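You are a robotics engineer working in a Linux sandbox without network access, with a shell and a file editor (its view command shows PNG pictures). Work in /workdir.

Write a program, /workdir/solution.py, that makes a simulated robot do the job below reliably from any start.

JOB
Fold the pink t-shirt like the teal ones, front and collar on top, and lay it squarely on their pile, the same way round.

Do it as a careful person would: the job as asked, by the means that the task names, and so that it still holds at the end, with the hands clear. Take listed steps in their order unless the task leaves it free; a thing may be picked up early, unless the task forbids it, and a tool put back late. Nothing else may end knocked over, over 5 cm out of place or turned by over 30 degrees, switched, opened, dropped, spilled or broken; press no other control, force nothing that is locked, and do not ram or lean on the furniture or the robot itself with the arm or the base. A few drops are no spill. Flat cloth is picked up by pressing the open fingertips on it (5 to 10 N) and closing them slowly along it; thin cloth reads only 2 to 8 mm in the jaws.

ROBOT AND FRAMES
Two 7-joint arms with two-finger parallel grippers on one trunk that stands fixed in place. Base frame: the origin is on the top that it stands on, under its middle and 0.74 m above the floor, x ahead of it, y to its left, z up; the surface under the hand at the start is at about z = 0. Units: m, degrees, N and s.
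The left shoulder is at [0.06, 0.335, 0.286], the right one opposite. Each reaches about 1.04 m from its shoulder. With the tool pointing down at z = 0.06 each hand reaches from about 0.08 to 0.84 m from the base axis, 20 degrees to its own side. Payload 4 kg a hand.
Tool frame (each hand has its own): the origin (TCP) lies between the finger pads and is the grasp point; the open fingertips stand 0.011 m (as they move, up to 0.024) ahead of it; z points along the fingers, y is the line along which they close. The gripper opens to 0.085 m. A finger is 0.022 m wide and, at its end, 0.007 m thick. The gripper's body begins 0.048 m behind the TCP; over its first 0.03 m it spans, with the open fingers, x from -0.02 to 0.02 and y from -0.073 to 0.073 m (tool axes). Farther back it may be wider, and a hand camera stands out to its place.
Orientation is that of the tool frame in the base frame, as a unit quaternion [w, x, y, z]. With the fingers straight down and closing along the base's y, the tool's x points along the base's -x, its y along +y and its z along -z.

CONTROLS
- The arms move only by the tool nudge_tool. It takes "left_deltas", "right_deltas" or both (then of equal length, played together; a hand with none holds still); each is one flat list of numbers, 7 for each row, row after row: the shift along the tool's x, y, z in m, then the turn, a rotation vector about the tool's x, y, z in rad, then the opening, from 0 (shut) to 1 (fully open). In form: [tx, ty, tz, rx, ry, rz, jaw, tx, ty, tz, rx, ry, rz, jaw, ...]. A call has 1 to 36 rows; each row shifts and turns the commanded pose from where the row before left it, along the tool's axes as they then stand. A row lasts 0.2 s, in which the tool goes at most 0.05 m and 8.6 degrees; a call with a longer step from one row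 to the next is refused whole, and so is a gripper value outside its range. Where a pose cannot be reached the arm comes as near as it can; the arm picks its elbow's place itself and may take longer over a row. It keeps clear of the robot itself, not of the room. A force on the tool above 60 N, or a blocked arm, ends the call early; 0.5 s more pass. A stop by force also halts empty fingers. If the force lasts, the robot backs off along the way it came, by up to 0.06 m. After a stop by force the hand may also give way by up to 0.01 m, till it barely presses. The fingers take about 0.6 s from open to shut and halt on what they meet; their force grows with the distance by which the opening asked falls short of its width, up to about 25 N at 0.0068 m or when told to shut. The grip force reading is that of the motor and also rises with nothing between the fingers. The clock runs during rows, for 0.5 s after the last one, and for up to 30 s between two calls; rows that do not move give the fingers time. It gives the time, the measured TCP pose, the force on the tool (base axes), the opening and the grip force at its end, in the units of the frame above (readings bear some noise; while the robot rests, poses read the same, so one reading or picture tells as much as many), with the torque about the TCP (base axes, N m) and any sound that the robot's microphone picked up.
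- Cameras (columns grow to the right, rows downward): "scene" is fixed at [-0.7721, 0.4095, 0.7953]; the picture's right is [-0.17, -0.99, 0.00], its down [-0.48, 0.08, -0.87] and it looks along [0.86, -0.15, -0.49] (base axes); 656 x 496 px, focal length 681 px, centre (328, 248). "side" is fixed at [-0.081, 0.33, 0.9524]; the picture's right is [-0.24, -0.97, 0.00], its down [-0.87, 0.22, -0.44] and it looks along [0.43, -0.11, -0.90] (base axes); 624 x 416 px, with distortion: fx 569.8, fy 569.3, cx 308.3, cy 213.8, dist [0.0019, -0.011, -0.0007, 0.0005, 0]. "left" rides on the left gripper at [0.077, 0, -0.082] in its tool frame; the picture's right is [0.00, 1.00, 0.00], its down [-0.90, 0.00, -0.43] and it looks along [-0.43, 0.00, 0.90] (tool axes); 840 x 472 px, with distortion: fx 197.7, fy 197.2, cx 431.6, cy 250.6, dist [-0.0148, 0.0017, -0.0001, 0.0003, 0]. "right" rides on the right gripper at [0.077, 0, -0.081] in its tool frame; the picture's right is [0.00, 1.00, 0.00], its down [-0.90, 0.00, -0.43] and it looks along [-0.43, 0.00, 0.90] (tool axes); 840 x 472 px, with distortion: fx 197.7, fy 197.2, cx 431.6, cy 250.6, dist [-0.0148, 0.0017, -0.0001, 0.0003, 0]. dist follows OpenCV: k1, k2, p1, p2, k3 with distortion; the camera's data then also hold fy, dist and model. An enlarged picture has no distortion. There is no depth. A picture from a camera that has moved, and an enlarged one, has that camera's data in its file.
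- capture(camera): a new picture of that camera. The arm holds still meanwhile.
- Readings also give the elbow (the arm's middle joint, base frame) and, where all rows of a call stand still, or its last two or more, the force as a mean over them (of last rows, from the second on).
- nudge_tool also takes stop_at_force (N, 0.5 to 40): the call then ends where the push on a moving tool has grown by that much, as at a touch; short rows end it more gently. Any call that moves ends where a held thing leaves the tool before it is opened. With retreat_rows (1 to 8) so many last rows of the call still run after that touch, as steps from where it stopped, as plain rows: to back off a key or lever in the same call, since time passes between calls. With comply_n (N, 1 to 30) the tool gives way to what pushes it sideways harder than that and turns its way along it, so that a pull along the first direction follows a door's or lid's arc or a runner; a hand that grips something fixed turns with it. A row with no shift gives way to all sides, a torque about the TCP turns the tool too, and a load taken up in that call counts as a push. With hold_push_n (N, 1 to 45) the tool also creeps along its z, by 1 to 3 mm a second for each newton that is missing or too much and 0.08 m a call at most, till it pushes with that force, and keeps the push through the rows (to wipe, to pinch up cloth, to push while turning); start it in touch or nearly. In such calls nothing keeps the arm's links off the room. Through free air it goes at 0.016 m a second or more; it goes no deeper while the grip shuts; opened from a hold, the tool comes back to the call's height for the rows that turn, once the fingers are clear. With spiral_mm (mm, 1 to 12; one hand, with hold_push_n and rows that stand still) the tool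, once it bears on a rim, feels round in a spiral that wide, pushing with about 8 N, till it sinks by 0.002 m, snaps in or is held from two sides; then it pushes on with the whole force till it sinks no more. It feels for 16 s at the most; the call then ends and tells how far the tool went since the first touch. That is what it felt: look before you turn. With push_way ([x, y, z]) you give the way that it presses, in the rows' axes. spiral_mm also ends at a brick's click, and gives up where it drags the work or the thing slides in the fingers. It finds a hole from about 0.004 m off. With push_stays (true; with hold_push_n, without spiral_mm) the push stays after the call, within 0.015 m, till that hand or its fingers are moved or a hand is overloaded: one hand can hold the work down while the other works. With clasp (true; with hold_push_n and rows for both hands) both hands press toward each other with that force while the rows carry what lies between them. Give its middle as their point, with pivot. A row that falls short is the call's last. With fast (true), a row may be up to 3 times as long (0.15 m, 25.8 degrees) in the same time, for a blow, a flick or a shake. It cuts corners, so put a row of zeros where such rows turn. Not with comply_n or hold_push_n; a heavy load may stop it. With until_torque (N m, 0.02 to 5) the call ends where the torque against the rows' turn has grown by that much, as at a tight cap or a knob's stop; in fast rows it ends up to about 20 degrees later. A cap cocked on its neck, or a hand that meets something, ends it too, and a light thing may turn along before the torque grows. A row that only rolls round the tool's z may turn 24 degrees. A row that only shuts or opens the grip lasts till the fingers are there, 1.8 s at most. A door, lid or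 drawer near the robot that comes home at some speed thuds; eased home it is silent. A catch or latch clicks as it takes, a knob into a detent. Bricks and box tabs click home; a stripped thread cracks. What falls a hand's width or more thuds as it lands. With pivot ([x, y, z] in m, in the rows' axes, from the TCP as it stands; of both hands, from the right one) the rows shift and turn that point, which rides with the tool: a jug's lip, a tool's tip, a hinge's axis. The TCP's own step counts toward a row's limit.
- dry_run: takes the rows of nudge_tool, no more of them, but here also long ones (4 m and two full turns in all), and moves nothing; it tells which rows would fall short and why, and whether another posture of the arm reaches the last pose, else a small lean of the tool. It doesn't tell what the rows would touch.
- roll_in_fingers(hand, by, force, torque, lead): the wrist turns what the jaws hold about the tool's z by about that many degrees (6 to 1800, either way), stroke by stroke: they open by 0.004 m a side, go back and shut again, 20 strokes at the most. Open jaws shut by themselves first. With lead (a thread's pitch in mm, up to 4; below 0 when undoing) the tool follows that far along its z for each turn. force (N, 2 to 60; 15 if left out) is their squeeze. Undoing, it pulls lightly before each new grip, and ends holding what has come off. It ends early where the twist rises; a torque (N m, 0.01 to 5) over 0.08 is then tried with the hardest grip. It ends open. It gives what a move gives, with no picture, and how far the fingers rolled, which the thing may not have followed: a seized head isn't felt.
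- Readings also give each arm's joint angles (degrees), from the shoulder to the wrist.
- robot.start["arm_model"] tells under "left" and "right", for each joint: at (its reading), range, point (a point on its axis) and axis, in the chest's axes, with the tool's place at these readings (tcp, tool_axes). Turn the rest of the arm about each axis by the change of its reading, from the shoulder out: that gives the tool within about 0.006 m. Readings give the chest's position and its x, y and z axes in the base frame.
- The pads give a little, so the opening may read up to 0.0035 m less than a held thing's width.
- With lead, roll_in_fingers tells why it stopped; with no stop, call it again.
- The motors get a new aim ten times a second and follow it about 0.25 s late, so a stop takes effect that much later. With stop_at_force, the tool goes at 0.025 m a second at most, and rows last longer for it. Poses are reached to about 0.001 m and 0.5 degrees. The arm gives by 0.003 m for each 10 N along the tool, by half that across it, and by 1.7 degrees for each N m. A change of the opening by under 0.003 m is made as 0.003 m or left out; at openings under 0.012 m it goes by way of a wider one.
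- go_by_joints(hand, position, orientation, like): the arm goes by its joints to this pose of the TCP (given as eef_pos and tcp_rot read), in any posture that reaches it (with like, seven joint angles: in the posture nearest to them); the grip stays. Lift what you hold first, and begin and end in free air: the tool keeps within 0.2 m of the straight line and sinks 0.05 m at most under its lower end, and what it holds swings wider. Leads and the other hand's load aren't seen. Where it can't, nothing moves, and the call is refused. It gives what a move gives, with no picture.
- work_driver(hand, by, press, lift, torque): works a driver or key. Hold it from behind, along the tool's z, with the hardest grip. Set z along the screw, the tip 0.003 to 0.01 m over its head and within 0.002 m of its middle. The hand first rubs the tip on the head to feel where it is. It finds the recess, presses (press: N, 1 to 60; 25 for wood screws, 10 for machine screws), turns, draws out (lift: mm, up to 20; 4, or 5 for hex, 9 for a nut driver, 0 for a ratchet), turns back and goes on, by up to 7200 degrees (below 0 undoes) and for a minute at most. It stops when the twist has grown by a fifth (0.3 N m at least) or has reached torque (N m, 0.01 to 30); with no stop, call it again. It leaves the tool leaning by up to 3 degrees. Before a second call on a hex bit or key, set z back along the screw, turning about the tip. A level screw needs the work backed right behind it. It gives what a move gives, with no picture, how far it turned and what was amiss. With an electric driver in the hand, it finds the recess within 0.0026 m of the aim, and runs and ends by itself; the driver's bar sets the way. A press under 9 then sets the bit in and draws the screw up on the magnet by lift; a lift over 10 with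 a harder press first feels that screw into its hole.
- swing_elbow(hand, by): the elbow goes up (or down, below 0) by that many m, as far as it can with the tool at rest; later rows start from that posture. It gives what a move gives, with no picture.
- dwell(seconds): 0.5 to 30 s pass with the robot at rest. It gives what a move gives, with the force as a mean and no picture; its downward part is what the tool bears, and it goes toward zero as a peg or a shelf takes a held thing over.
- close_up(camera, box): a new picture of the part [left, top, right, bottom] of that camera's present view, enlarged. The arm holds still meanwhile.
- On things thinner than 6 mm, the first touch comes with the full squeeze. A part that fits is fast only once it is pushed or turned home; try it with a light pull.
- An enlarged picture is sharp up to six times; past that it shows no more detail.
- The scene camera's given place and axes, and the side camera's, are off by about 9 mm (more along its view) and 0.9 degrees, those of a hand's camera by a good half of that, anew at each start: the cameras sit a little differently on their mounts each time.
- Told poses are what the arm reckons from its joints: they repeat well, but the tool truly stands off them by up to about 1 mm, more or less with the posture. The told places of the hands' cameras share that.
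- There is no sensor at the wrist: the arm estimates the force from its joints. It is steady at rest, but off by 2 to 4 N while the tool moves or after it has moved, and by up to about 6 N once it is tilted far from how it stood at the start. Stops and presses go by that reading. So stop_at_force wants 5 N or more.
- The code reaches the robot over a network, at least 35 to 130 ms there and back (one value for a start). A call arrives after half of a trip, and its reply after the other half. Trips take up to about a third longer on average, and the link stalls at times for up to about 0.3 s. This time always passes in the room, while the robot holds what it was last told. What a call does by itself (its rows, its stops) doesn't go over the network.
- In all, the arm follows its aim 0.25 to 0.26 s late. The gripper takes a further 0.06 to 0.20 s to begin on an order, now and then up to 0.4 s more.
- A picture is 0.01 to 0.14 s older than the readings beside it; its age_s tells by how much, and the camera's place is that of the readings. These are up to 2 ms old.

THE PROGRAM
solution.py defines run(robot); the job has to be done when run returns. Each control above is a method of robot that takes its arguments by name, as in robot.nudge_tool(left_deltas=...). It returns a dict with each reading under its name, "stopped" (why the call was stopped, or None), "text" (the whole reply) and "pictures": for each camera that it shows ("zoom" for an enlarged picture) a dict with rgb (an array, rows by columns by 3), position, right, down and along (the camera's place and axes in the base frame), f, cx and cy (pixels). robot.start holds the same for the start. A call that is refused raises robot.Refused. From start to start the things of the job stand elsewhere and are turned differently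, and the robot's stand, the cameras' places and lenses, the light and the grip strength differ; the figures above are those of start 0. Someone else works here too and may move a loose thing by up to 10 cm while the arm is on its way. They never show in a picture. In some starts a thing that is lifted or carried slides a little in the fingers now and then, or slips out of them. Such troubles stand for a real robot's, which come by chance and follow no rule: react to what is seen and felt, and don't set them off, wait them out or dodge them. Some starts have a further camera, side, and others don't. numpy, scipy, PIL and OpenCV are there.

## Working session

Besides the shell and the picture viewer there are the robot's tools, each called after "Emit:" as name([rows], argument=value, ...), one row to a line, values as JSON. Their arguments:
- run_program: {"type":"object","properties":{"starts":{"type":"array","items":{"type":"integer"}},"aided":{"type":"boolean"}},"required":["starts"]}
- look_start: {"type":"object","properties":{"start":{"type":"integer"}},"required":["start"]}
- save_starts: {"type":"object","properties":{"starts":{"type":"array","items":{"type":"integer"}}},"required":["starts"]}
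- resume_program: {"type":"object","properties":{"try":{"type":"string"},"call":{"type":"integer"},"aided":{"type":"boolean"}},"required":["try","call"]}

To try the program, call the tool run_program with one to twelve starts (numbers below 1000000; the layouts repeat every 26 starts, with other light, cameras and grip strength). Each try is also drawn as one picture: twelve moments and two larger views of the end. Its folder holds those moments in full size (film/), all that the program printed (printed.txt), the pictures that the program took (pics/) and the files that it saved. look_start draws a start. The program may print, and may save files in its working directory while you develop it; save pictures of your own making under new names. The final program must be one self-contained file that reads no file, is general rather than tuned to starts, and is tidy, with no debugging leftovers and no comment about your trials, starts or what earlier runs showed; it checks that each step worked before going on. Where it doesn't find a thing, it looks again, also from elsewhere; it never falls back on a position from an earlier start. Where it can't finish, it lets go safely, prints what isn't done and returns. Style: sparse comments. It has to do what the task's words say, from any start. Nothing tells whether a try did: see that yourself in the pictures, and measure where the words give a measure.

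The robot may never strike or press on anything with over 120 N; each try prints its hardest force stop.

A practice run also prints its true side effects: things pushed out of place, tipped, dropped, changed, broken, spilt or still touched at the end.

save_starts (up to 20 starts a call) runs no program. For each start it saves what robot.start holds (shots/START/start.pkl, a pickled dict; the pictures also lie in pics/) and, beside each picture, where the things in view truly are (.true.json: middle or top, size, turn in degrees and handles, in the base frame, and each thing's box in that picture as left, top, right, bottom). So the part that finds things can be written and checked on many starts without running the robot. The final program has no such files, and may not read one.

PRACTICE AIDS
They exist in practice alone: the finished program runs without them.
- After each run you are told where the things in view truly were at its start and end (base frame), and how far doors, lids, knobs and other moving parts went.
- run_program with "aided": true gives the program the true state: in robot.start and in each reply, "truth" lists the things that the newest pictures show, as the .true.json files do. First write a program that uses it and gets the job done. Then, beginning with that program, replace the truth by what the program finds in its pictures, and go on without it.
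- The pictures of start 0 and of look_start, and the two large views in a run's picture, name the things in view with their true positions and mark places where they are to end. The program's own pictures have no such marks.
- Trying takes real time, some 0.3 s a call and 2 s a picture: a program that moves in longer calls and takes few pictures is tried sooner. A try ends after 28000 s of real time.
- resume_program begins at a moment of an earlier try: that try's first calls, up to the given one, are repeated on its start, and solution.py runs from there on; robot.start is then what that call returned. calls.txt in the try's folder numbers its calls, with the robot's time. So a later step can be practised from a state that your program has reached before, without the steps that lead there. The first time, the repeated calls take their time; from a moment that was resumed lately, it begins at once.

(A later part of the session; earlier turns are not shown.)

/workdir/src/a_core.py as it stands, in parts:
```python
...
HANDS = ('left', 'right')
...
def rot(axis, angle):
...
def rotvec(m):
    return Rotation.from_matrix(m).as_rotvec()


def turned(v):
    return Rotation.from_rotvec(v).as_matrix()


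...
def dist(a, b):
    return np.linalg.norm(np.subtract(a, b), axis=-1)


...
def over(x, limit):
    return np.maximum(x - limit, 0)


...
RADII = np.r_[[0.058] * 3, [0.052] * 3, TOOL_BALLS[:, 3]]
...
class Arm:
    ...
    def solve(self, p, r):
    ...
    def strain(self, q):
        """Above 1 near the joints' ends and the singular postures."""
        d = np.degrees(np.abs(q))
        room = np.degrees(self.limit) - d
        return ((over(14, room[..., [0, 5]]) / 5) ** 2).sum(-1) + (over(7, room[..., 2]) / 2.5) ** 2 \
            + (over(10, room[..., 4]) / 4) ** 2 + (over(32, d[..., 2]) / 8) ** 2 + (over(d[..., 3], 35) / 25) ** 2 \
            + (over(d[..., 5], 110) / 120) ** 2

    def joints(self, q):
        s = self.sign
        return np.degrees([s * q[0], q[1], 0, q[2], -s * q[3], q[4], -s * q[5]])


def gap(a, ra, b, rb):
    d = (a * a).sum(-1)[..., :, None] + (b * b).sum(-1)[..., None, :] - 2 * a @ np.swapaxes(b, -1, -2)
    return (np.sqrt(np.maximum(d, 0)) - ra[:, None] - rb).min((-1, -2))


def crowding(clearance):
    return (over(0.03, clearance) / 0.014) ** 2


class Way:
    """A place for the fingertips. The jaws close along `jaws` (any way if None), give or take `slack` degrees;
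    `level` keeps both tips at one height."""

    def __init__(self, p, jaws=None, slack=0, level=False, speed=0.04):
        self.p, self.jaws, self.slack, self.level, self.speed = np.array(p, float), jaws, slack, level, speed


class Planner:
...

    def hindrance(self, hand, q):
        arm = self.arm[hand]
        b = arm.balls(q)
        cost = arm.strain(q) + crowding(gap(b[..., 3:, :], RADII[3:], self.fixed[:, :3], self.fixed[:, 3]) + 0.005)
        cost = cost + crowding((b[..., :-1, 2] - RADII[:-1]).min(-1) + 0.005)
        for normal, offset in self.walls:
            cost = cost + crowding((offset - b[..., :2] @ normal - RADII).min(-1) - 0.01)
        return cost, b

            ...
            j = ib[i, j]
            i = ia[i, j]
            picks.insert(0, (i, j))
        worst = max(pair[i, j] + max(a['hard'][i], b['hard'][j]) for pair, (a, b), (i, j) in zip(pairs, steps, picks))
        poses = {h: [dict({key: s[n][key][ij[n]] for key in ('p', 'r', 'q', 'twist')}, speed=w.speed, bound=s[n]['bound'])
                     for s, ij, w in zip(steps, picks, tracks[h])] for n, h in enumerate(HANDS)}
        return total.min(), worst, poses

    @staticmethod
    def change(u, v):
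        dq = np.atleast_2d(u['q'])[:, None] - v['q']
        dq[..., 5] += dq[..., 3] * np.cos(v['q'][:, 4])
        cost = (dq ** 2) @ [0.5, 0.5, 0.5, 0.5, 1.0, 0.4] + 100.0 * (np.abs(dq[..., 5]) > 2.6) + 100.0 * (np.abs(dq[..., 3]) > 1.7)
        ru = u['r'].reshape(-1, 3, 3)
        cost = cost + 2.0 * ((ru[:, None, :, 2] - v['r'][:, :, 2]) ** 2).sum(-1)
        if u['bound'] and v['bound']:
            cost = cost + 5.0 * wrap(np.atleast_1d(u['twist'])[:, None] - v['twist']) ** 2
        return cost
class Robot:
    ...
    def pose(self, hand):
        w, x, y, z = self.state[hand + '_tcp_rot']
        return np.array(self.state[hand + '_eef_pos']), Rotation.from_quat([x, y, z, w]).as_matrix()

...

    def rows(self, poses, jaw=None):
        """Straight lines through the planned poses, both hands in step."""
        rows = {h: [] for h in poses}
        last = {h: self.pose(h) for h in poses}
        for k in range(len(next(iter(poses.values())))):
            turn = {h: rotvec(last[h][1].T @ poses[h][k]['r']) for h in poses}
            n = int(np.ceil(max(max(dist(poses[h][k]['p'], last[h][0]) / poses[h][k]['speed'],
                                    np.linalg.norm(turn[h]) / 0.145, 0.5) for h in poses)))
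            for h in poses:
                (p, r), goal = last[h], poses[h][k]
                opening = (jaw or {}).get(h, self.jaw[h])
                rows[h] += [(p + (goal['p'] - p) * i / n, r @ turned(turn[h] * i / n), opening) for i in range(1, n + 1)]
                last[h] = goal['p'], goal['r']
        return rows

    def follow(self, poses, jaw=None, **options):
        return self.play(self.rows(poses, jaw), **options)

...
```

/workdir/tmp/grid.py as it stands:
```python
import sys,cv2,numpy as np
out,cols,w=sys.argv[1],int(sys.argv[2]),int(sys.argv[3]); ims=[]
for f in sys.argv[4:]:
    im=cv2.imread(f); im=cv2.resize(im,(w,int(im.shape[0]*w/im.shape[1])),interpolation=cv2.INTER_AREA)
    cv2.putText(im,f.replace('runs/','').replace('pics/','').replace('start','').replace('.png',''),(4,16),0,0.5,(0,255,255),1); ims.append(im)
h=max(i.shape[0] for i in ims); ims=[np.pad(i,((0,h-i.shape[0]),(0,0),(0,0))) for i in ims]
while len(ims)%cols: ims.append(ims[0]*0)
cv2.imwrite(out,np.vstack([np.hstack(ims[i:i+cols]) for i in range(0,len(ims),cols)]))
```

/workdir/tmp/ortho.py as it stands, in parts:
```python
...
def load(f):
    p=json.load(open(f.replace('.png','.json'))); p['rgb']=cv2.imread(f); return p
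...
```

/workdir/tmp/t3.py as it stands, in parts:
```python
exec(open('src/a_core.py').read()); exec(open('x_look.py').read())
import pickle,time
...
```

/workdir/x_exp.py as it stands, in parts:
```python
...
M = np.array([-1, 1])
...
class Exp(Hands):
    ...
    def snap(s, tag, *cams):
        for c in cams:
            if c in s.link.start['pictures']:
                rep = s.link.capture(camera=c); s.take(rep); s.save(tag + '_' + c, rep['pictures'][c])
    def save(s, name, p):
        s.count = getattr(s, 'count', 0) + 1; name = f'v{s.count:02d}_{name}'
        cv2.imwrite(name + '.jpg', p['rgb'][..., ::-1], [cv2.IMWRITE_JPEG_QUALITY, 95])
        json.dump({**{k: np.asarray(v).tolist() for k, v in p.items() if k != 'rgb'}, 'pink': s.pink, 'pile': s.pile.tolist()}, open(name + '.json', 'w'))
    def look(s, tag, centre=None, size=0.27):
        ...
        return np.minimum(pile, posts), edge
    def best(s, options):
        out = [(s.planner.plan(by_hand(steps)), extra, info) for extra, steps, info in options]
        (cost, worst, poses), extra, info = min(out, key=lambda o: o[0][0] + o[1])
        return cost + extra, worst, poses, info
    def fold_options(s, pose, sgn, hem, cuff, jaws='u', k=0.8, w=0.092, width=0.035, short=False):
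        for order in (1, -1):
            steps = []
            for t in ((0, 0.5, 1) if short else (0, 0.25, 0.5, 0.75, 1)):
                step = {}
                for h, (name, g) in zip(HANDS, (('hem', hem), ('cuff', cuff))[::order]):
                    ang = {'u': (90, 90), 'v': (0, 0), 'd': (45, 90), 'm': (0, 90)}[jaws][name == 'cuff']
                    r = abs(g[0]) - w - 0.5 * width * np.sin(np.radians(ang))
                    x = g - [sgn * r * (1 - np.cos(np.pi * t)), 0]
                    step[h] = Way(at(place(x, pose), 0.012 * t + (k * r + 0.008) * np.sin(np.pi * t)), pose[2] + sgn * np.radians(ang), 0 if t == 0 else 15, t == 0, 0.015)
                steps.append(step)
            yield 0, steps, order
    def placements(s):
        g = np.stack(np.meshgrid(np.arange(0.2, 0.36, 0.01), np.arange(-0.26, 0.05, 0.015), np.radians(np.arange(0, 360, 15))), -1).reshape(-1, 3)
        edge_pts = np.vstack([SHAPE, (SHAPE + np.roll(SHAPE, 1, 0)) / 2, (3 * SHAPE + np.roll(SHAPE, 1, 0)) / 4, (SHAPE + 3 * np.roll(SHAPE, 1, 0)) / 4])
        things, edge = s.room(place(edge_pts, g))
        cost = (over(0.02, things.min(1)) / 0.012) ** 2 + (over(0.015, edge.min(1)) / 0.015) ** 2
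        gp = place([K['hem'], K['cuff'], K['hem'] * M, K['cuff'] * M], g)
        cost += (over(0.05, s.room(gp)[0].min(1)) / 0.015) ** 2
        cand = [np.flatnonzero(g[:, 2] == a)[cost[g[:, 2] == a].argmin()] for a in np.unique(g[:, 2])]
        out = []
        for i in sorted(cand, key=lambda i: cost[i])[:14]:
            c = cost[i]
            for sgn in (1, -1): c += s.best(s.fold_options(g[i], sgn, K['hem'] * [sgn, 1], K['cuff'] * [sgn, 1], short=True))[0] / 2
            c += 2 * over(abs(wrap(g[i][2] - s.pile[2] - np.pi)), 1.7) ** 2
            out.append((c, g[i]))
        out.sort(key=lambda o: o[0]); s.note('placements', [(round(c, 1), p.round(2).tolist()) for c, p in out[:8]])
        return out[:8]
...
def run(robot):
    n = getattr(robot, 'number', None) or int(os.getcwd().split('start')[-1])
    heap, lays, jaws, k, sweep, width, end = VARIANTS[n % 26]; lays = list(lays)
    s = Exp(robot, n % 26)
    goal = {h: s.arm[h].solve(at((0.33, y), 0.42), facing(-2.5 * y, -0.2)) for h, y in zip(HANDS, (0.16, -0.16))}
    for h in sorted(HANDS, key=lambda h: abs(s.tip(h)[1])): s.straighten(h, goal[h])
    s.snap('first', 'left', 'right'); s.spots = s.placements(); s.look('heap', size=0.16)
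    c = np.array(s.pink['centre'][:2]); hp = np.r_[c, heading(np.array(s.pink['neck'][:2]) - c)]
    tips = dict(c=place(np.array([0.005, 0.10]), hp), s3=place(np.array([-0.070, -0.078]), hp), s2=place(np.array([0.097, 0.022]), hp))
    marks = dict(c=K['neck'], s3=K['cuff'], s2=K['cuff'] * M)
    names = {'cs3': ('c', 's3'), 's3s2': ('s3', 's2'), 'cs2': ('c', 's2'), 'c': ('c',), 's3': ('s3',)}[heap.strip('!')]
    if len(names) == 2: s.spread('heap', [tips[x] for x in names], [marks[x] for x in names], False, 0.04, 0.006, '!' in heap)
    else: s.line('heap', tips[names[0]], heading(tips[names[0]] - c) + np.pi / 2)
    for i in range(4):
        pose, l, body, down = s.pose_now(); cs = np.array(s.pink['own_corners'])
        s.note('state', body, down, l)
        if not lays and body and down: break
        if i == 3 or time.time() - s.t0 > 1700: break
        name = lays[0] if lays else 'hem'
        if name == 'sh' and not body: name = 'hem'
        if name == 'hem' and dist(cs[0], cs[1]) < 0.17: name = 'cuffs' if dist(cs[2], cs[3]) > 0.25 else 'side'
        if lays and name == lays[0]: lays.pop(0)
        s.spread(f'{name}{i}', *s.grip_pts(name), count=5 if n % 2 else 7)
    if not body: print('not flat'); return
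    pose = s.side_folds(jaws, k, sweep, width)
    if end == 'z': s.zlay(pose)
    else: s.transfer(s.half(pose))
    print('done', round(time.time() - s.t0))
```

```bash
cd /workdir; python - <<'EOF'
s=open('src/a_core.py').read()
s=s.replace('''    def joints(self, q):
''','''    def drift(self, path, q):
        """The angles and elbow places that the least joint motion gives along a path of poses."""
        q, angles, elbows = np.insert(q, 2, 0), [], []
        for goal, turn in path:
            for _ in range(2):
                r, p, axes, points = np.eye(3), self.shoulder, [], []
                for axis, angle, length in zip((2, 1, 2, 1, 2, 1, 2), q, (0, 0, self.upper, 0, self.fore, 0, self.hand)):
                    axes.append(r[:, axis])
                    points.append(p)
                    r = r @ rot(axis, angle)
                    p = p + length * r[:, 2]
                jacobian = np.c_[np.cross(axes, p - points), axes].T
                error = np.r_[goal - p, np.cross((r * [-1, -1, 1]).T, turn.T).sum(0) / 2]
                q = q + jacobian.T @ np.linalg.solve(jacobian @ jacobian.T + 1e-4 * np.eye(6), error)
            angles.append(np.delete(q, 2))
            elbows.append(points[3])
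        return np.array(angles), np.array(elbows)

    def joints(self, q):
''')
s=s.replace('''    def hindrance(self, hand, q):
        arm = self.arm[hand]
        b = arm.balls(q)
        cost = arm.strain(q) + crowding(''','''    def hindrance(self, hand, q, angles=None, elbow=None):
        arm = self.arm[hand]
        b = arm.balls(q, elbow)
        cost = arm.strain(q) if angles is None else arm.strain(angles * [1, 1, 1, 0.3, 1, 1])
        cost = cost + crowding(''')
s=s.replace('''    @staticmethod
    def change(u, v):''','''    def rehearse(self, poses):
        """The worst hindrance on the lines between the poses, with the elbows where they would drift."""
        rows = lines({h: (poses[h][0]['p'], poses[h][0]['r']) for h in HANDS}, poses, pace=0.06, swing=0.25)
        cost, balls = 0, []
        for h in HANDS:
            q = self.arm[h].solve(*(np.array(x) for x in zip(*rows[h])))
            c, b = self.hindrance(h, q, *self.arm[h].drift(rows[h], poses[h][0]['q']))
            cost = cost + c
            balls.append(b)
        return (cost + crowding(gap(balls[0], RADII, balls[1], RADII))).max()

    def choose(self, options, rehearsals=4):
        """The best of several (cost, steps, label): its cost, worst hindrance, poses and label."""
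        plans = []
        for extra, steps, label in options:
            cost, worst, poses = self.plan({h: [s[h] for s in steps] for h in HANDS})
            plans.append([cost + extra, worst, poses, label])
        plans.sort(key=lambda plan: plan[0])
        for k, plan in enumerate(plans[:rehearsals]):
            if k and plan[0] > min(p[0] for p in plans[:k]):
                break
            worst = self.rehearse(plan[2])
            plan[:2] = plan[0] + over(worst, plan[1]), max(worst, plan[1])
        return min(plans[:max(rehearsals, 1)], key=lambda plan: plan[0])

    @staticmethod
    def change(u, v):''')
old=s[s.index("    def rows(self, poses"):s.index("    def follow(self")]
s=s.replace(old,'''    def rows(self, poses, jaw=None):
        rows = lines({h: self.pose(h) for h in poses}, poses)
        return {h: [(p, r, (jaw or {}).get(h, self.jaw[h])) for p, r in rows[h]] for h in rows}

''')
s=s.replace('''class Way:''','''def lines(start, poses, pace=None, swing=0.145):
    """Straight lines through the poses, the hands in step."""
    rows, last = {h: [] for h in poses}, dict(start)
    for goals in zip(*poses.values()):
        goals = dict(zip(poses, goals))
        turn = {h: rotvec(last[h][1].T @ g['r']) for h, g in goals.items()}
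        n = int(np.ceil(max(max(dist(g['p'], last[h][0]) / (pace or g['speed']), np.linalg.norm(turn[h]) / swing, 0.5)
                            for h, g in goals.items())))
        for h, g in goals.items():
            p, r = last[h]
            rows[h] += [(p + (g['p'] - p) * i / n, r @ turned(turn[h] * i / n)) for i in range(1, n + 1)]
            last[h] = g['p'], g['r']
    return rows


class Way:''')
open('src/a_core.py','w').write(s)
s=open('x_exp.py').read()
old=s[s.index("    def best(s, options):"):s.index("    def fold_options")]
s=s.replace(old,"    def best(s, options, n=6): return s.planner.choose(options, n)\n")
s=s.replace("short=True))[0]","short=True), 0)[0]")
s=s.replace("'pile': s.pile.tolist()","'pile': np.asarray(s.pile).tolist()")
s=s.replace("s.snap('first', 'left', 'right'); s.spots","s.snap('first', 'left', 'right')\n    if s.pile is None: s.pile = np.array([0.28, 0.3, 3.14])\n    s.spots")
open('x_exp.py','w').write(s)
EOF
cat src/a_core.py src/b_moves.py x_exp.py > solution.py; python mock/try_exp.py 1 7 17 21 23 24 | grep -v placements | cut -c1-120 | uniq -w 14
```

```text
done 5
1 robot 156 real 4.6
[20.1|2] heap plan 16.177 2.914 angle 166.783 drag 0.03 hang 0.416 span 0.233 [0.27, -0.17, 1.833] 1 
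[49.7|4] hem0 plan 11.886 0.141 angle 195.0 drag 0.12 hang 0.39 span 0.284 [0.27, -0.17, 1.833] -1 
[86.6|4] fold 1 6.229 4.28 [0.136, -0.201] [0.208, 0.087] 
[107.5|4] fold -1 0.36 0.0 [-0.135, -0.201] [-0.208, 0.087] 
[126.2|4] zlay 15.631 6.062 [[0.7, 0.0, 0.0, 0.2, 0.0, 0.0, 0.0, 0.0, 0.0], [2.0, 0.0, 0.0, 0.0, 0.0, 0.0, 0.0, 0.0, 0.0

MOCK: short left 0.0 [  40.   22.  -20.  132.   16.   28. -177.]
done 5
7 robot 158 real 5.0
[18.3|2] heap plan 6.372 0.402 angle -15.0 drag 0.12 hang 0.28 span 0.41 [0.28, -0.125, 4.451] -1 
[55.1|4] hem0 plan 9.52 0.09 angle 135.0 drag 0.09 hang 0.39 span 0.284 [0.24, -0.11, 0.785] -1 
[83.8|4] fold 1 5.802 4.286 [0.138, -0.201] [0.208, 0.087] 
[107.7|4] fold -1 0.431 0.0 [-0.138, -0.201] [-0.208, 0.087] 
[126.5|5] zlay 21.769 8.643 [[0.8, 0.0, 0.0, 0.0, 0.0, 0.0, 0.0, 0.0, 0.0, 0.0], [2.0, 0.0, 0.0, 0.0, 0.0, 0.0, 0.0, 0.0

done 5
17 robot 146 real 4.7
[16.6|2] heap plan 11.676 0.671 angle 166.783 drag 0.03 hang 0.416 span 0.233 [0.29, -0.14, 1.833] 1 
[45.3|4] side0 plan 17.472 5.168 angle 152.231 drag 0.06 hang 0.425 span 0.285 [0.28, -0.125, 6.021] 1 
[76.6|4] fold 1 6.192 4.246 [0.138, -0.201] [0.208, 0.087] 
[97.9|4] fold -1 0.378 0.0 [-0.138, -0.201] [-0.208, 0.087] 
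[116.8|5] zlay 14.627 6.049 [[0.7, 0.0, 0.0, 0.0, 0.0, 0.0, 0.0, 0.0, 0.0, 0.0], [2.0, 0.0, 0.0, 0.0, 0.0, 0.0, 0.0, 0.0

done 3
21 robot 170 real 3.4
[44.5|2] hem0 plan 9.52 0.09 angle 135.0 drag 0.09 hang 0.39 span 0.284 [0.24, -0.11, 0.785] -1 
[73.3|3] fold 1 6.453 4.422 [0.138, -0.195] [0.208, 0.087] 
[98.4|3] fold -1 0.383 0.0 [-0.138, -0.195] [-0.208, 0.087] 
[118.0|3] half 1.649 0.011 
[141.5|3] transfer 4.457 0.303 

done 4
23 robot 149 real 4.2
[17.8|2] heap plan 14.891 0.892 angle 193.217 drag 0.09 hang 0.416 span 0.233 [0.28, -0.125, 4.451] 1 
[47.0|3] hem0 plan 9.518 0.09 angle 135.0 drag 0.09 hang 0.39 span 0.284 [0.24, -0.11, 0.785] -1 
[76.2|4] fold 1 5.971 2.725 [0.146, -0.197] [0.208, 0.087] 
[94.6|4] fold -1 0.48 0.0 [-0.146, -0.198] [-0.208, 0.087] 
[117.4|4] zlay 14.775 6.012 [[0.7, 0.0, 0.0, 0.0, 0.0, 0.0, 0.0, 0.0, 0.0, 0.0], [2.0, 0.0, 0.0, 0.0, 0.0, 0.0, 0.0, 0.0

done 4
24 robot 170 real 4.2
[16.6|2] heap plan 11.711 0.588 angle 166.783 drag 0.03 hang 0.416 span 0.233 [0.29, -0.14, 1.833] 1 
[47.5|3] hem0 plan 9.517 0.09 angle 135.0 drag 0.09 hang 0.39 span 0.284 [0.24, -0.11, 0.785] -1 
[76.2|4] fold 1 6.226 4.316 [0.146, -0.195] [0.208, 0.087] 
[97.2|4] fold -1 0.372 0.0 [-0.146, -0.195] [-0.208, 0.087] 
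[118.9|4] half 1.649 0.011 
[142.0|4] transfer 8.059 1.471 
```

Emit:
run_program(starts=[1,2,4,5,7,13,14,17,19,21,23,24], aided=true)

```text
start 1: the program crashed; ended at 0 s after 0 calls; force stops 0; side effects: none; picture: runs/009_start1/film.png
truly, at the start (base frame, m): pink t-shirt middle [0.205, -0.03, 0.028], its own corners (two of the hem, then the upper outer ends) [[0.27, -0.031, 0.002], [0.221, 0.046, 0.002], [0.184, 0.065, 0.001], [0.268, -0.098, 0.001]], the middle of its top edge [0.103, -0.034, 0.002], 20% lying open; folded teal t-shirt middle [0.295, 0.294, 0.031], turned 89.0 degrees; folded teal t-shirt middle [0.285, 0.292, 0.01], turned 87.0 degrees
truly, at the end (base frame, m): pink t-shirt middle [0.205, -0.03, 0.028], its own corners (two of the hem, then the upper outer ends) [[0.27, -0.031, 0.002], [0.221, 0.046, 0.002], [0.184, 0.065, 0.001], [0.268, -0.098, 0.001]], the middle of its top edge [0.103, -0.034, 0.002], 20% lying open; folded teal t-shirt middle [0.295, 0.294, 0.031], turned 89.0 degrees; folded teal t-shirt middle [0.285, 0.292, 0.01], turned 87.0 degrees
Traceback (most recent call last):
  File "solution.py", line 709, in run
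    heap, lays, jaws, k, sweep, width, end = VARIANTS[n % 26]; lays = list(lays)
                                                      ~~^~~~
TypeError: unsupported operand type(s) for %: 'function' and 'int'

start 2: the program crashed; ended at 0 s after 0 calls; force stops 0; side effects: none; picture: runs/009_start2/film.png
truly, at the start (base frame, m): pink t-shirt middle [0.282, -0.033, 0.028], its own corners (two of the hem, then the upper outer ends) [[0.346, -0.049, 0.002], [0.314, 0.038, 0.002], [0.283, 0.064, 0.001], [0.329, -0.114, 0.001]], the middle of its top edge [0.181, -0.015, 0.002], 20% lying open; folded teal t-shirt middle [0.284, 0.344, 0.031], turned 84.0 degrees; folded teal t-shirt middle [0.274, 0.347, 0.01], turned 82.0 degrees
truly, at the end (base frame, m): pink t-shirt middle [0.282, -0.033, 0.028], its own corners (two of the hem, then the upper outer ends) [[0.346, -0.049, 0.002], [0.314, 0.038, 0.002], [0.283, 0.064, 0.001], [0.329, -0.114, 0.001]], the middle of its top edge [0.181, -0.015, 0.002], 20% lying open; folded teal t-shirt middle [0.284, 0.344, 0.031], turned 84.0 degrees; folded teal t-shirt middle [0.274, 0.347, 0.01], turned 82.0 degrees
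Traceback (most recent call last):
  File "solution.py", line 709, in run
    heap, lays, jaws, k, sweep, width, end = VARIANTS[n % 26]; lays = list(lays)
                                                      ~~^~~~
TypeError: unsupported operand type(s) for %: 'function' and 'int'

start 4: the program crashed; ended at 0 s after 0 calls; force stops 0; side effects: none; picture: runs/009_start4/film.png
truly, at the start (base frame, m): pink t-shirt middle [0.297, -0.022, 0.028], its own corners (two of the hem, then the upper outer ends) [[0.36, -0.039, 0.002], [0.331, 0.048, 0.002], [0.3, 0.074, 0.001], [0.342, -0.104, 0.001]], the middle of its top edge [0.197, -0.002, 0.002], 20% lying open; folded teal t-shirt middle [0.331, 0.36, 0.031], turned 65.0 degrees; folded teal t-shirt middle [0.322, 0.355, 0.01], turned 62.0 degrees
truly, at the end (base frame, m): pink t-shirt middle [0.297, -0.022, 0.028], its own corners (two of the hem, then the upper outer ends) [[0.36, -0.039, 0.002], [0.331, 0.048, 0.002], [0.3, 0.074, 0.001], [0.342, -0.104, 0.001]], the middle of its top edge [0.197, -0.002, 0.002], 20% lying open; folded teal t-shirt middle [0.331, 0.36, 0.031], turned 65.0 degrees; folded teal t-shirt middle [0.322, 0.355, 0.01], turned 62.0 degrees
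Traceback (most recent call last):
  File "solution.py", line 709, in run
    heap, lays, jaws, k, sweep, width, end = VARIANTS[n % 26]; lays = list(lays)
                                                      ~~^~~~
TypeError: unsupported operand type(s) for %: 'function' and 'int'

start 5: the program crashed; ended at 0 s after 0 calls; force stops 0; side effects: none; picture: runs/009_start5/film.png
truly, at the start (base frame, m): pink t-shirt middle [0.259, -0.121, 0.028], its own corners (two of the hem, then the upper outer ends) [[0.324, -0.128, 0.002], [0.282, -0.047, 0.002], [0.248, -0.025, 0.001], [0.316, -0.195, 0.001]], the middle of its top edge [0.157, -0.116, 0.002], 20% lying open; folded teal t-shirt middle [0.277, 0.331, 0.031], turned 88.0 degrees; folded teal t-shirt middle [0.267, 0.329, 0.01], turned 86.0 degrees
truly, at the end (base frame, m): pink t-shirt middle [0.259, -0.121, 0.028], its own corners (two of the hem, then the upper outer ends) [[0.324, -0.128, 0.002], [0.282, -0.047, 0.002], [0.248, -0.025, 0.001], [0.316, -0.195, 0.001]], the middle of its top edge [0.157, -0.116, 0.002], 20% lying open; folded teal t-shirt middle [0.277, 0.331, 0.031], turned 88.0 degrees; folded teal t-shirt middle [0.267, 0.329, 0.01], turned 86.0 degrees
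Traceback (most recent call last):
  File "solution.py", line 709, in run
    heap, lays, jaws, k, sweep, width, end = VARIANTS[n % 26]; lays = list(lays)
                                                      ~~^~~~
TypeError: unsupported operand type(s) for %: 'function' and 'int'

start 7: the program crashed; ended at 0 s after 0 calls; force stops 0; side effects: none; picture: runs/009_start7/film.png
truly, at the start (base frame, m): pink t-shirt middle [0.21, -0.01, 0.028], its own corners (two of the hem, then the upper outer ends) [[0.271, -0.034, 0.002], [0.251, 0.056, 0.002], [0.224, 0.086, 0.001], [0.246, -0.096, 0.001]], the middle of its top edge [0.113, 0.02, 0.002], 20% lying open; folded teal t-shirt middle [0.283, 0.405, 0.031], turned 96.0 degrees
truly, at the end (base frame, m): pink t-shirt middle [0.21, -0.01, 0.028], its own corners (two of the hem, then the upper outer ends) [[0.271, -0.034, 0.002], [0.251, 0.056, 0.002], [0.224, 0.086, 0.001], [0.246, -0.096, 0.001]], the middle of its top edge [0.113, 0.02, 0.002], 20% lying open; folded teal t-shirt middle [0.283, 0.405, 0.031], turned 96.0 degrees
Traceback (most recent call last):
  File "solution.py", line 709, in run
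    heap, lays, jaws, k, sweep, width, end = VARIANTS[n % 26]; lays = list(lays)
                                                      ~~^~~~
TypeError: unsupported operand type(s) for %: 'function' and 'int'

start 13: the program crashed; ended at 0 s after 0 calls; force stops 0; side effects: none; picture: runs/009_start13/film.png
truly, at the start (base frame, m): pink t-shirt middle [0.274, -0.031, 0.028], its own corners (two of the hem, then the upper outer ends) [[0.339, -0.039, 0.002], [0.298, 0.043, 0.002], [0.264, 0.065, 0.001], [0.33, -0.106, 0.001]], the middle of its top edge [0.172, -0.025, 0.002], 20% lying open; folded teal t-shirt middle [0.3, 0.326, 0.031], turned 76.0 degrees; folded teal t-shirt middle [0.29, 0.326, 0.01], turned 73.0 degrees
truly, at the end (base frame, m): pink t-shirt middle [0.274, -0.031, 0.028], its own corners (two of the hem, then the upper outer ends) [[0.339, -0.039, 0.002], [0.298, 0.043, 0.002], [0.264, 0.065, 0.001], [0.33, -0.106, 0.001]], the middle of its top edge [0.172, -0.025, 0.002], 20% lying open; folded teal t-shirt middle [0.3, 0.326, 0.031], turned 76.0 degrees; folded teal t-shirt middle [0.29, 0.326, 0.01], turned 73.0 degrees
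Traceback (most recent call last):
  File "solution.py", line 709, in run
    heap, lays, jaws, k, sweep, width, end = VARIANTS[n % 26]; lays = list(lays)
                                                      ~~^~~~
TypeError: unsupported operand type(s) for %: 'function' and 'int'

start 14: the program crashed; ended at 0 s after 0 calls; force stops 0; side effects: none; picture: runs/009_start14/film.png
truly, at the start (base frame, m): pink t-shirt middle [0.226, -0.008, 0.028], its own corners (two of the hem, then the upper outer ends) [[0.282, -0.041, 0.002], [0.276, 0.051, 0.002], [0.253, 0.085, 0.001], [0.248, -0.098, 0.001]], the middle of its top edge [0.134, 0.037, 0.002], 20% lying open; folded teal t-shirt middle [0.296, 0.271, 0.031], turned 104.0 degrees; folded teal t-shirt middle [0.286, 0.259, 0.01], turned 101.0 degrees
truly, at the end (base frame, m): pink t-shirt middle [0.226, -0.008, 0.028], its own corners (two of the hem, then the upper outer ends) [[0.282, -0.041, 0.002], [0.276, 0.051, 0.002], [0.253, 0.085, 0.001], [0.248, -0.098, 0.001]], the middle of its top edge [0.134, 0.037, 0.002], 20% lying open; folded teal t-shirt middle [0.296, 0.271, 0.031], turned 104.0 degrees; folded teal t-shirt middle [0.286, 0.259, 0.01], turned 101.0 degrees
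Traceback (most recent call last):
  File "solution.py", line 709, in run
    heap, lays, jaws, k, sweep, width, end = VARIANTS[n % 26]; lays = list(lays)
                                                      ~~^~~~
TypeError: unsupported operand type(s) for %: 'function' and 'int'

start 17: the program crashed; ended at 0 s after 0 calls; force stops 0; side effects: none; picture: runs/009_start17/film.png
truly, at the start (base frame, m): pink t-shirt middle [0.277, -0.004, 0.028], its own corners (two of the hem, then the upper outer ends) [[0.337, -0.031, 0.002], [0.321, 0.06, 0.002], [0.294, 0.091, 0.001], [0.31, -0.092, 0.001]], the middle of its top edge [0.181, 0.03, 0.002], 20% lying open; folded teal t-shirt middle [0.339, 0.327, 0.031], turned 107.0 degrees; folded teal t-shirt middle [0.33, 0.316, 0.01], turned 104.0 degrees
truly, at the end (base frame, m): pink t-shirt middle [0.277, -0.004, 0.028], its own corners (two of the hem, then the upper outer ends) [[0.337, -0.031, 0.002], [0.321, 0.06, 0.002], [0.294, 0.091, 0.001], [0.31, -0.092, 0.001]], the middle of its top edge [0.181, 0.03, 0.002], 20% lying open; folded teal t-shirt middle [0.339, 0.327, 0.031], turned 107.0 degrees; folded teal t-shirt middle [0.33, 0.316, 0.01], turned 104.0 degrees
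Traceback (most recent call last):
  File "solution.py", line 709, in run
    heap, lays, jaws, k, sweep, width, end = VARIANTS[n % 26]; lays = list(lays)
                                                      ~~^~~~
TypeError: unsupported operand type(s) for %: 'function' and 'int'

start 19: the program crashed; ended at 0 s after 0 calls; force stops 0; side effects: none; picture: runs/009_start19/film.png
truly, at the start (base frame, m): pink t-shirt middle [0.23, -0.076, 0.028], its own corners (two of the hem, then the upper outer ends) [[0.295, -0.067, 0.002], [0.234, 0.002, 0.002], [0.194, 0.014, 0.001], [0.303, -0.133, 0.001]], the middle of its top edge [0.13, -0.097, 0.002], 21% lying open; folded teal t-shirt middle [0.323, 0.303, 0.031], turned 79.0 degrees; folded teal t-shirt middle [0.313, 0.305, 0.01], turned 76.0 degrees
truly, at the end (base frame, m): pink t-shirt middle [0.23, -0.076, 0.028], its own corners (two of the hem, then the upper outer ends) [[0.295, -0.067, 0.002], [0.234, 0.002, 0.002], [0.194, 0.014, 0.001], [0.303, -0.133, 0.001]], the middle of its top edge [0.13, -0.097, 0.002], 21% lying open; folded teal t-shirt middle [0.323, 0.303, 0.031], turned 79.0 degrees; folded teal t-shirt middle [0.313, 0.305, 0.01], turned 76.0 degrees
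Traceback (most recent call last):
  File "solution.py", line 709, in run
    heap, lays, jaws, k, sweep, width, end = VARIANTS[n % 26]; lays = list(lays)
                                                      ~~^~~~
TypeError: unsupported operand type(s) for %: 'function' and 'int'

start 21: the program crashed; ended at 0 s after 0 calls; force stops 0; side effects: none; picture: runs/009_start21/film.png
truly, at the start (base frame, m): pink t-shirt middle [0.24, -0.059, 0.028], its own corners (two of the hem, then the upper outer ends) [[0.303, -0.076, 0.002], [0.274, 0.011, 0.002], [0.243, 0.038, 0.001], [0.285, -0.141, 0.001]], the middle of its top edge [0.14, -0.04, 0.002], 21% lying open
truly, at the end (base frame, m): pink t-shirt middle [0.24, -0.059, 0.028], its own corners (two of the hem, then the upper outer ends) [[0.303, -0.076, 0.002], [0.274, 0.011, 0.002], [0.243, 0.038, 0.001], [0.285, -0.141, 0.001]], the middle of its top edge [0.14, -0.04, 0.002], 21% lying open
Traceback (most recent call last):
  File "solution.py", line 709, in run
    heap, lays, jaws, k, sweep, width, end = VARIANTS[n % 26]; lays = list(lays)
                                                      ~~^~~~
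TypeError: unsupported operand type(s) for %: 'function' and 'int'

start 23: the program crashed; ended at 0 s after 0 calls; force stops 0; side effects: none; picture: runs/009_start23/film.png
truly, at the start (base frame, m): pink t-shirt middle [0.237, -0.001, 0.028], its own corners (two of the hem, then the upper outer ends) [[0.299, -0.021, 0.002], [0.274, 0.067, 0.002], [0.245, 0.096, 0.001], [0.277, -0.085, 0.001]], the middle of its top edge [0.138, 0.025, 0.002], 20% lying open; folded teal t-shirt middle [0.326, 0.35, 0.031], turned 93.0 degrees; folded teal t-shirt middle [0.315, 0.344, 0.01], turned 90.0 degrees
truly, at the end (base frame, m): pink t-shirt middle [0.237, -0.001, 0.028], its own corners (two of the hem, then the upper outer ends) [[0.299, -0.021, 0.002], [0.274, 0.067, 0.002], [0.245, 0.096, 0.001], [0.277, -0.085, 0.001]], the middle of its top edge [0.138, 0.025, 0.002], 20% lying open; folded teal t-shirt middle [0.326, 0.35, 0.031], turned 93.0 degrees; folded teal t-shirt middle [0.315, 0.344, 0.01], turned 90.0 degrees
Traceback (most recent call last):
  File "solution.py", line 709, in run
    heap, lays, jaws, k, sweep, width, end = VARIANTS[n % 26]; lays = list(lays)
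                                                      ~~^~~~
TypeError: unsupported operand type(s) for %: 'function' and 'int'

start 24: the program crashed; ended at 0 s after 0 calls; force stops 0; side effects: none; picture: runs/009_start24/film.png
truly, at the start (base frame, m): pink t-shirt middle [0.269, -0.014, 0.028], its own corners (two of the hem, then the upper outer ends) [[0.326, -0.045, 0.002], [0.317, 0.046, 0.002], [0.293, 0.079, 0.001], [0.294, -0.104, 0.001]], the middle of its top edge [0.176, 0.028, 0.002], 20% lying open; folded teal t-shirt middle [0.278, 0.312, 0.031], turned 65.0 degrees; folded teal t-shirt middle [0.269, 0.307, 0.01], turned 62.0 degrees
truly, at the end (base frame, m): pink t-shirt middle [0.269, -0.014, 0.028], its own corners (two of the hem, then the upper outer ends) [[0.326, -0.045, 0.002], [0.317, 0.046, 0.002], [0.293, 0.079, 0.001], [0.294, -0.104, 0.001]], the middle of its top edge [0.176, 0.028, 0.002], 20% lying open; folded teal t-shirt middle [0.278, 0.312, 0.031], turned 65.0 degrees; folded teal t-shirt middle [0.269, 0.307, 0.01], turned 62.0 degrees
Traceback (most recent call last):
  File "solution.py", line 709, in run
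    heap, lays, jaws, k, sweep, width, end = VARIANTS[n % 26]; lays = list(lays)
                                                      ~~^~~~
TypeError: unsupported operand type(s) for %: 'function' and 'int'
```

```bash
cd /workdir; python - <<'EOF'
s=open('x_exp.py').read()
s=s.replace("getattr(robot, 'number', None) or ","")
s=s.replace("    for i in range(4):\n","    if os.path.exists('/workdir/tmp/smoke'): return\n    for i in range(4):\n")
open('x_exp.py','w').write(s)
s=open('mock/try_exp.py').read()
s=s.replace("    m=M(n);","    os.makedirs(f'/workdir/tmp/mk/start{n}',exist_ok=True); os.chdir(f'/workdir/tmp/mk/start{n}'); m=M(n);")
open('mock/try_exp.py','w').write(s)
EOF
cat src/a_core.py src/b_moves.py x_exp.py > solution.py; python mock/try_exp.py 2 | head -2; touch tmp/smoke
```

```text
done 5
2 robot 146 real 5.1
```

Emit:
run_program(starts=[2], aided=true)

```text
start 2: the program ran to its end; ended at 54 s after 21 calls; force stops 0; side effects: none; picture: runs/010_start2/film.png
truly, at the start (base frame, m): pink t-shirt middle [0.282, -0.033, 0.028], its own corners (two of the hem, then the upper outer ends) [[0.346, -0.049, 0.002], [0.314, 0.038, 0.002], [0.283, 0.064, 0.001], [0.329, -0.114, 0.001]], the middle of its top edge [0.181, -0.015, 0.002], 20% lying open; folded teal t-shirt middle [0.284, 0.344, 0.031], turned 84.0 degrees; folded teal t-shirt middle [0.274, 0.347, 0.01], turned 82.0 degrees
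truly, at the end (base frame, m): pink t-shirt middle [0.309, -0.091, 0.012], its own corners (two of the hem, then the upper outer ends) [[0.429, -0.259, 0.002], [0.233, -0.239, 0.003], [0.213, -0.067, 0.001], [0.451, -0.031, 0.009]], the middle of its top edge [0.231, -0.018, 0.033], 54% lying open
```

```bash
cd /workdir; rm tmp/smoke; cut -c1-330 runs/010_start2/log.txt; python tmp/grid.py tmp/m.jpg 3 560 runs/010_start2/v*.jpg
```

```text
[16.2|31] placements [(np.float64(0.8), [0.27, -0.14, 5.76]), (np.float64(1.0), [0.28, -0.12, 6.02]), (np.float64(1.5), [0.29, -0.14, 1.83]), (np.float64(1.7), [0.24, -0.11, 0.79]), (np.float64(1.7), [0.28, -0.12, 4.45]), (np.float64(1.9), [0.3, -0.06, 0.0]), (np.float64(1.9), [0.26, -0.15, 5.5]), (np.float64(2.6), [0.27, -0.14,
[19.1|38] look heap True {'own_corners': [[0.346, -0.049, 0.002], [0.314, 0.038, 0.002], [0.283, 0.064, 0.001], [0.329, -0.114, 0.001]], 'neck': [0.181, -0.015, 0.002], 'lies_open': 0.2, 'top_z': 0.073} | o [85.3, 85.3] tip [[0.304, 0.093, 0.238], [0.222, -0.072, 0.238]] F [[0, 0, -1], [2, -1, 0]] q3 [-9.1, -11.4] None
[19.1|40] heap plan 11.405 0.784 angle 166.783 drag 0.03 hang 0.416 span 0.233 [0.29, -0.14, 1.833] 1 | o [85.3, 85.3] tip [[0.304, 0.093, 0.238], [0.222, -0.072, 0.238]] F [[0, 0, -1], [2, -1, 0]] q3 [-9.1, -11.4] None
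[34.6|210] heap pinched True | o [7.6, 4.4] tip [[0.184, -0.009, 0.008], [0.347, -0.113, 0.006]] F [[1, 2, 7], [1, 2, 6]] q3 [-2.3, -3.4] None
[38.5|255] heap up True | o [6.3, 4.4] tip [[0.154, -0.41, 0.433], [0.341, -0.455, 0.434]] F [[-1, 1, -1], [-1, -1, 1]] q3 [-3.9, 21.5] None
[41.3|279] taut | o [4.4, 4.4] tip [[0.119, -0.401, 0.434], [0.377, -0.463, 0.434]] F [[0, 0, -1], [0, 0, 1]] q3 [-3.3, 23.9] stopped in row 12 (left hand): the arm was blocked (arm near the other arm); the commanded pose is now the measured one
[42.1|286] heap stretched 0.253 | o [4.4, 4.4] tip [[0.125, -0.404, 0.434], [0.371, -0.461, 0.433]] F [[-1, 0, -1], [1, 0, 0]] q3 [-3.4, 23.5] None
[42.1|287] hang {'own_corners': [[0.379, -0.433, 0.15], [0.18, -0.385, 0.104], [0.115, -0.376, 0.27], [0.354, -0.459, 0.42]], 'neck': [0.135, -0.425, 0.416]} | o [4.4, 4.4] tip [[0.125, -0.404, 0.434], [0.371, -0.461, 0.433]] F [[-1, 0, -1], [1, 0, 0]] q3 [-3.4, 23.5] None
[47.1|324] heap laid True | o [4.0, 4.4] tip [[0.226, 0.032, 0.013], [0.471, -0.026, 0.013]] F [[0, -1, 1], [0, 0, 1]] q3 [-3.4, 3.9] None
[53.7|346] look heap True {'own_corners': [[0.429, -0.259, 0.002], [0.233, -0.239, 0.003], [0.213, -0.067, 0.001], [0.451, -0.031, 0.009]], 'neck': [0.231, -0.018, 0.033], 'lies_open': 0.54, 'top_z': 0.041} | o [85.3, 84.8] tip [[0.232, -0.012, 0.458], [0.31, -0.269, 0.457]] F [[-1, 1, 0], [1, 0, 0]] q3 [-12.3, 4.5] None
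```

View /workdir/tmp/m.jpg

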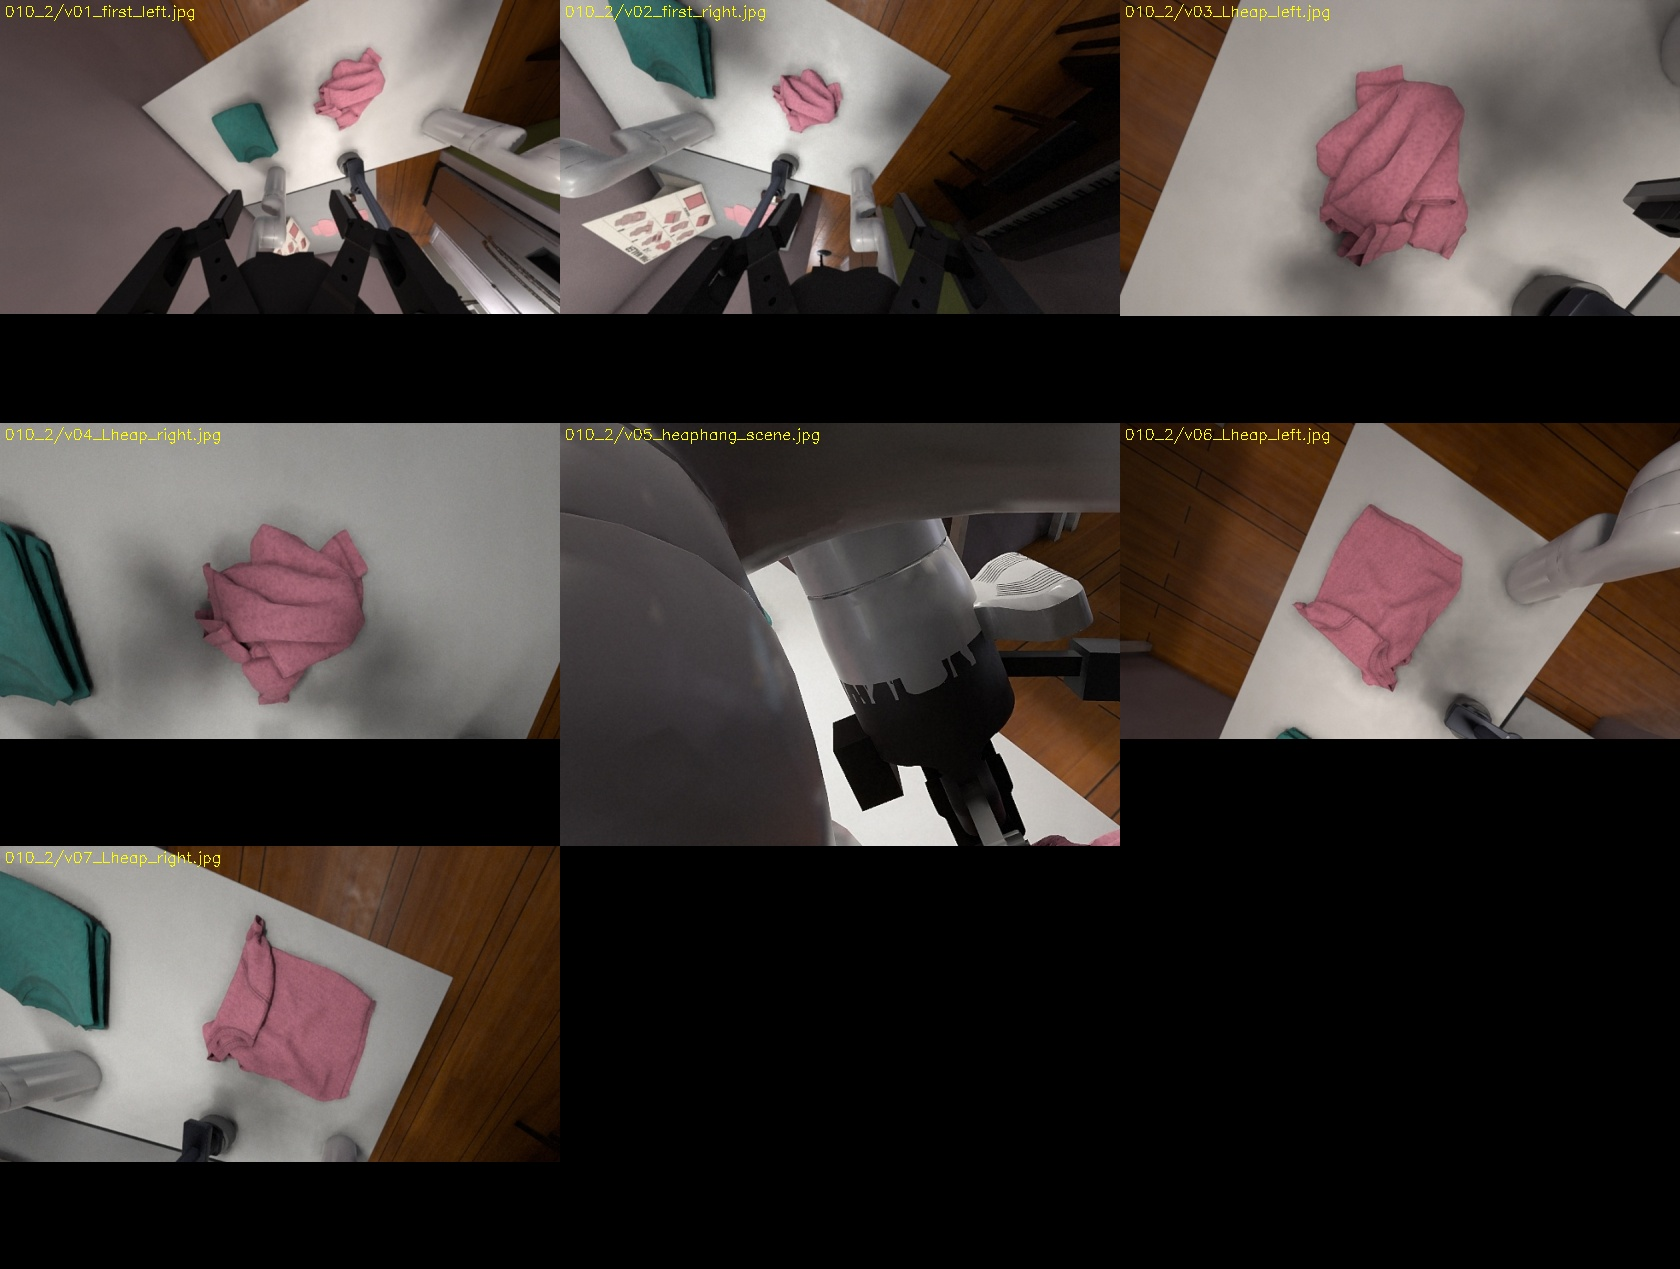

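```bash
cd /workdir; cat runs/010_start2/calls.txt | tr '\n' ';'; python - <<'EOF'
import pickle,numpy as np
for s in range(26):
    d=pickle.load(open(f'shots/{s}/start.pkl','rb'))
    print(s,{c:np.round(d['pictures'][c]['position'],2).tolist() for c in ('scene','side') if c in d['pictures']},end='; ')
EOF
```

```text
1 8.4 s go_by_joints;2 16.2 s go_by_joints;3 16.2 s capture;4 16.3 s capture;5 19.1 s nudge_tool;6 19.1 s close_up;7 19.2 s close_up;8 23.0 s nudge_tool;9 24.2 s go_by_joints;10 25.4 s nudge_tool;11 34.6 s nudge_tool;12 38.5 s nudge_tool;13 41.3 s nudge_tool;14 42.1 s nudge_tool;15 42.1 s capture;16 47.1 s nudge_tool;17 49.8 s nudge_tool;18 52.6 s nudge_tool;19 53.7 s go_by_joints;20 53.7 s close_up;21 53.8 s close_up;0 {'scene': [-0.77, 0.41, 0.8], 'side': [-0.08, 0.33, 0.95]}; 1 {'scene': [0.83, 0.05, 0.66], 'side': [0.19, -0.22, 0.98]}; 2 {'scene': [-0.05, -0.44, 0.79], 'side': [0.05, 0.09, 1.27]}; 3 {'scene': [0.91, -0.26, 0.62], 'side': [0.08, -0.15, 0.93]}; 4 {'scene': [1.05, -0.5, 0.92], 'side': [-0.08, -0.23, 1.27]}; 5 {'scene': [0.1, 0.33, 0.8], 'side': [0.14, -0.35, 0.89]}; 6 {'scene': [0.86, -0.46, 0.77], 'side': [-0.13, -0.15, 1.3]}; 7 {'scene': [0.87, -0.19, 0.71], 'side': [-0.16, -0.14, 1.26]}; 8 {'scene': [-0.69, -0.28, 0.81], 'side': [0.25, -0.02, 0.96]}; 9 {'scene': [0.87, -0.19, 0.75], 'side': [0.12, -0.2, 1.0]}; 10 {'scene': [0.78, -0.83, 0.59], 'side': [0.19, -0.27, 1.02]}; 11 {'scene': [0.65, -0.64, 0.66], 'side': [0.3, -0.19, 1.03]}; 12 {'scene': [0.02, -0.32, 0.76], 'side': [-0.21, 0.29, 1.3]}; 13 {'scene': [0.8, 0.13, 0.68], 'side': [0.1, -0.12, 0.95]}; 14 {'scene': [-0.1, -0.45, 0.75], 'side': [0.18, 0.21, 0.9]}; 15 {'scene': [0.71, -0.69, 0.69], 'side': [0.21, -0.25, 0.98]}; 16 {'scene': [-0.27, -0.51, 0.82], 'side': [0.46, -0.3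, 1.01]}; 17 {'scene': [0.03, 0.4, 0.74], 'side': [-0.15, -0.14, 1.25]}; 18 {'scene': [0.68, 0.77, 0.73], 'side': [-0.01, 0.3, 1.0]}; 19 {'scene': [0.87, -0.18, 0.56], 'side': [0.04, -0.2, 0.9]}; 20 {'scene': [0.81, 0.32, 0.78], 'side': [-0.02, 0.08, 0.95]}; 21 {'scene': [0.79, -0.55, 0.72], 'side': [0.11, -0.28, 0.98]}; 22 {'scene': [0.76, -0.77, 0.62], 'side': [0.25, -0.34, 0.99]}; 23 {'scene': [0.89, -0.09, 0.57], 'side': [0.17, -0.07, 0.94]}; 24 {'scene': [0.68, -0.32, 0.78], 'side': [0.04, 0.03, 0.91]}; 25 {'scene': [0.73, 0.44, 0.81], 'side': [0.17, 0.33, 1.02]}; 
```

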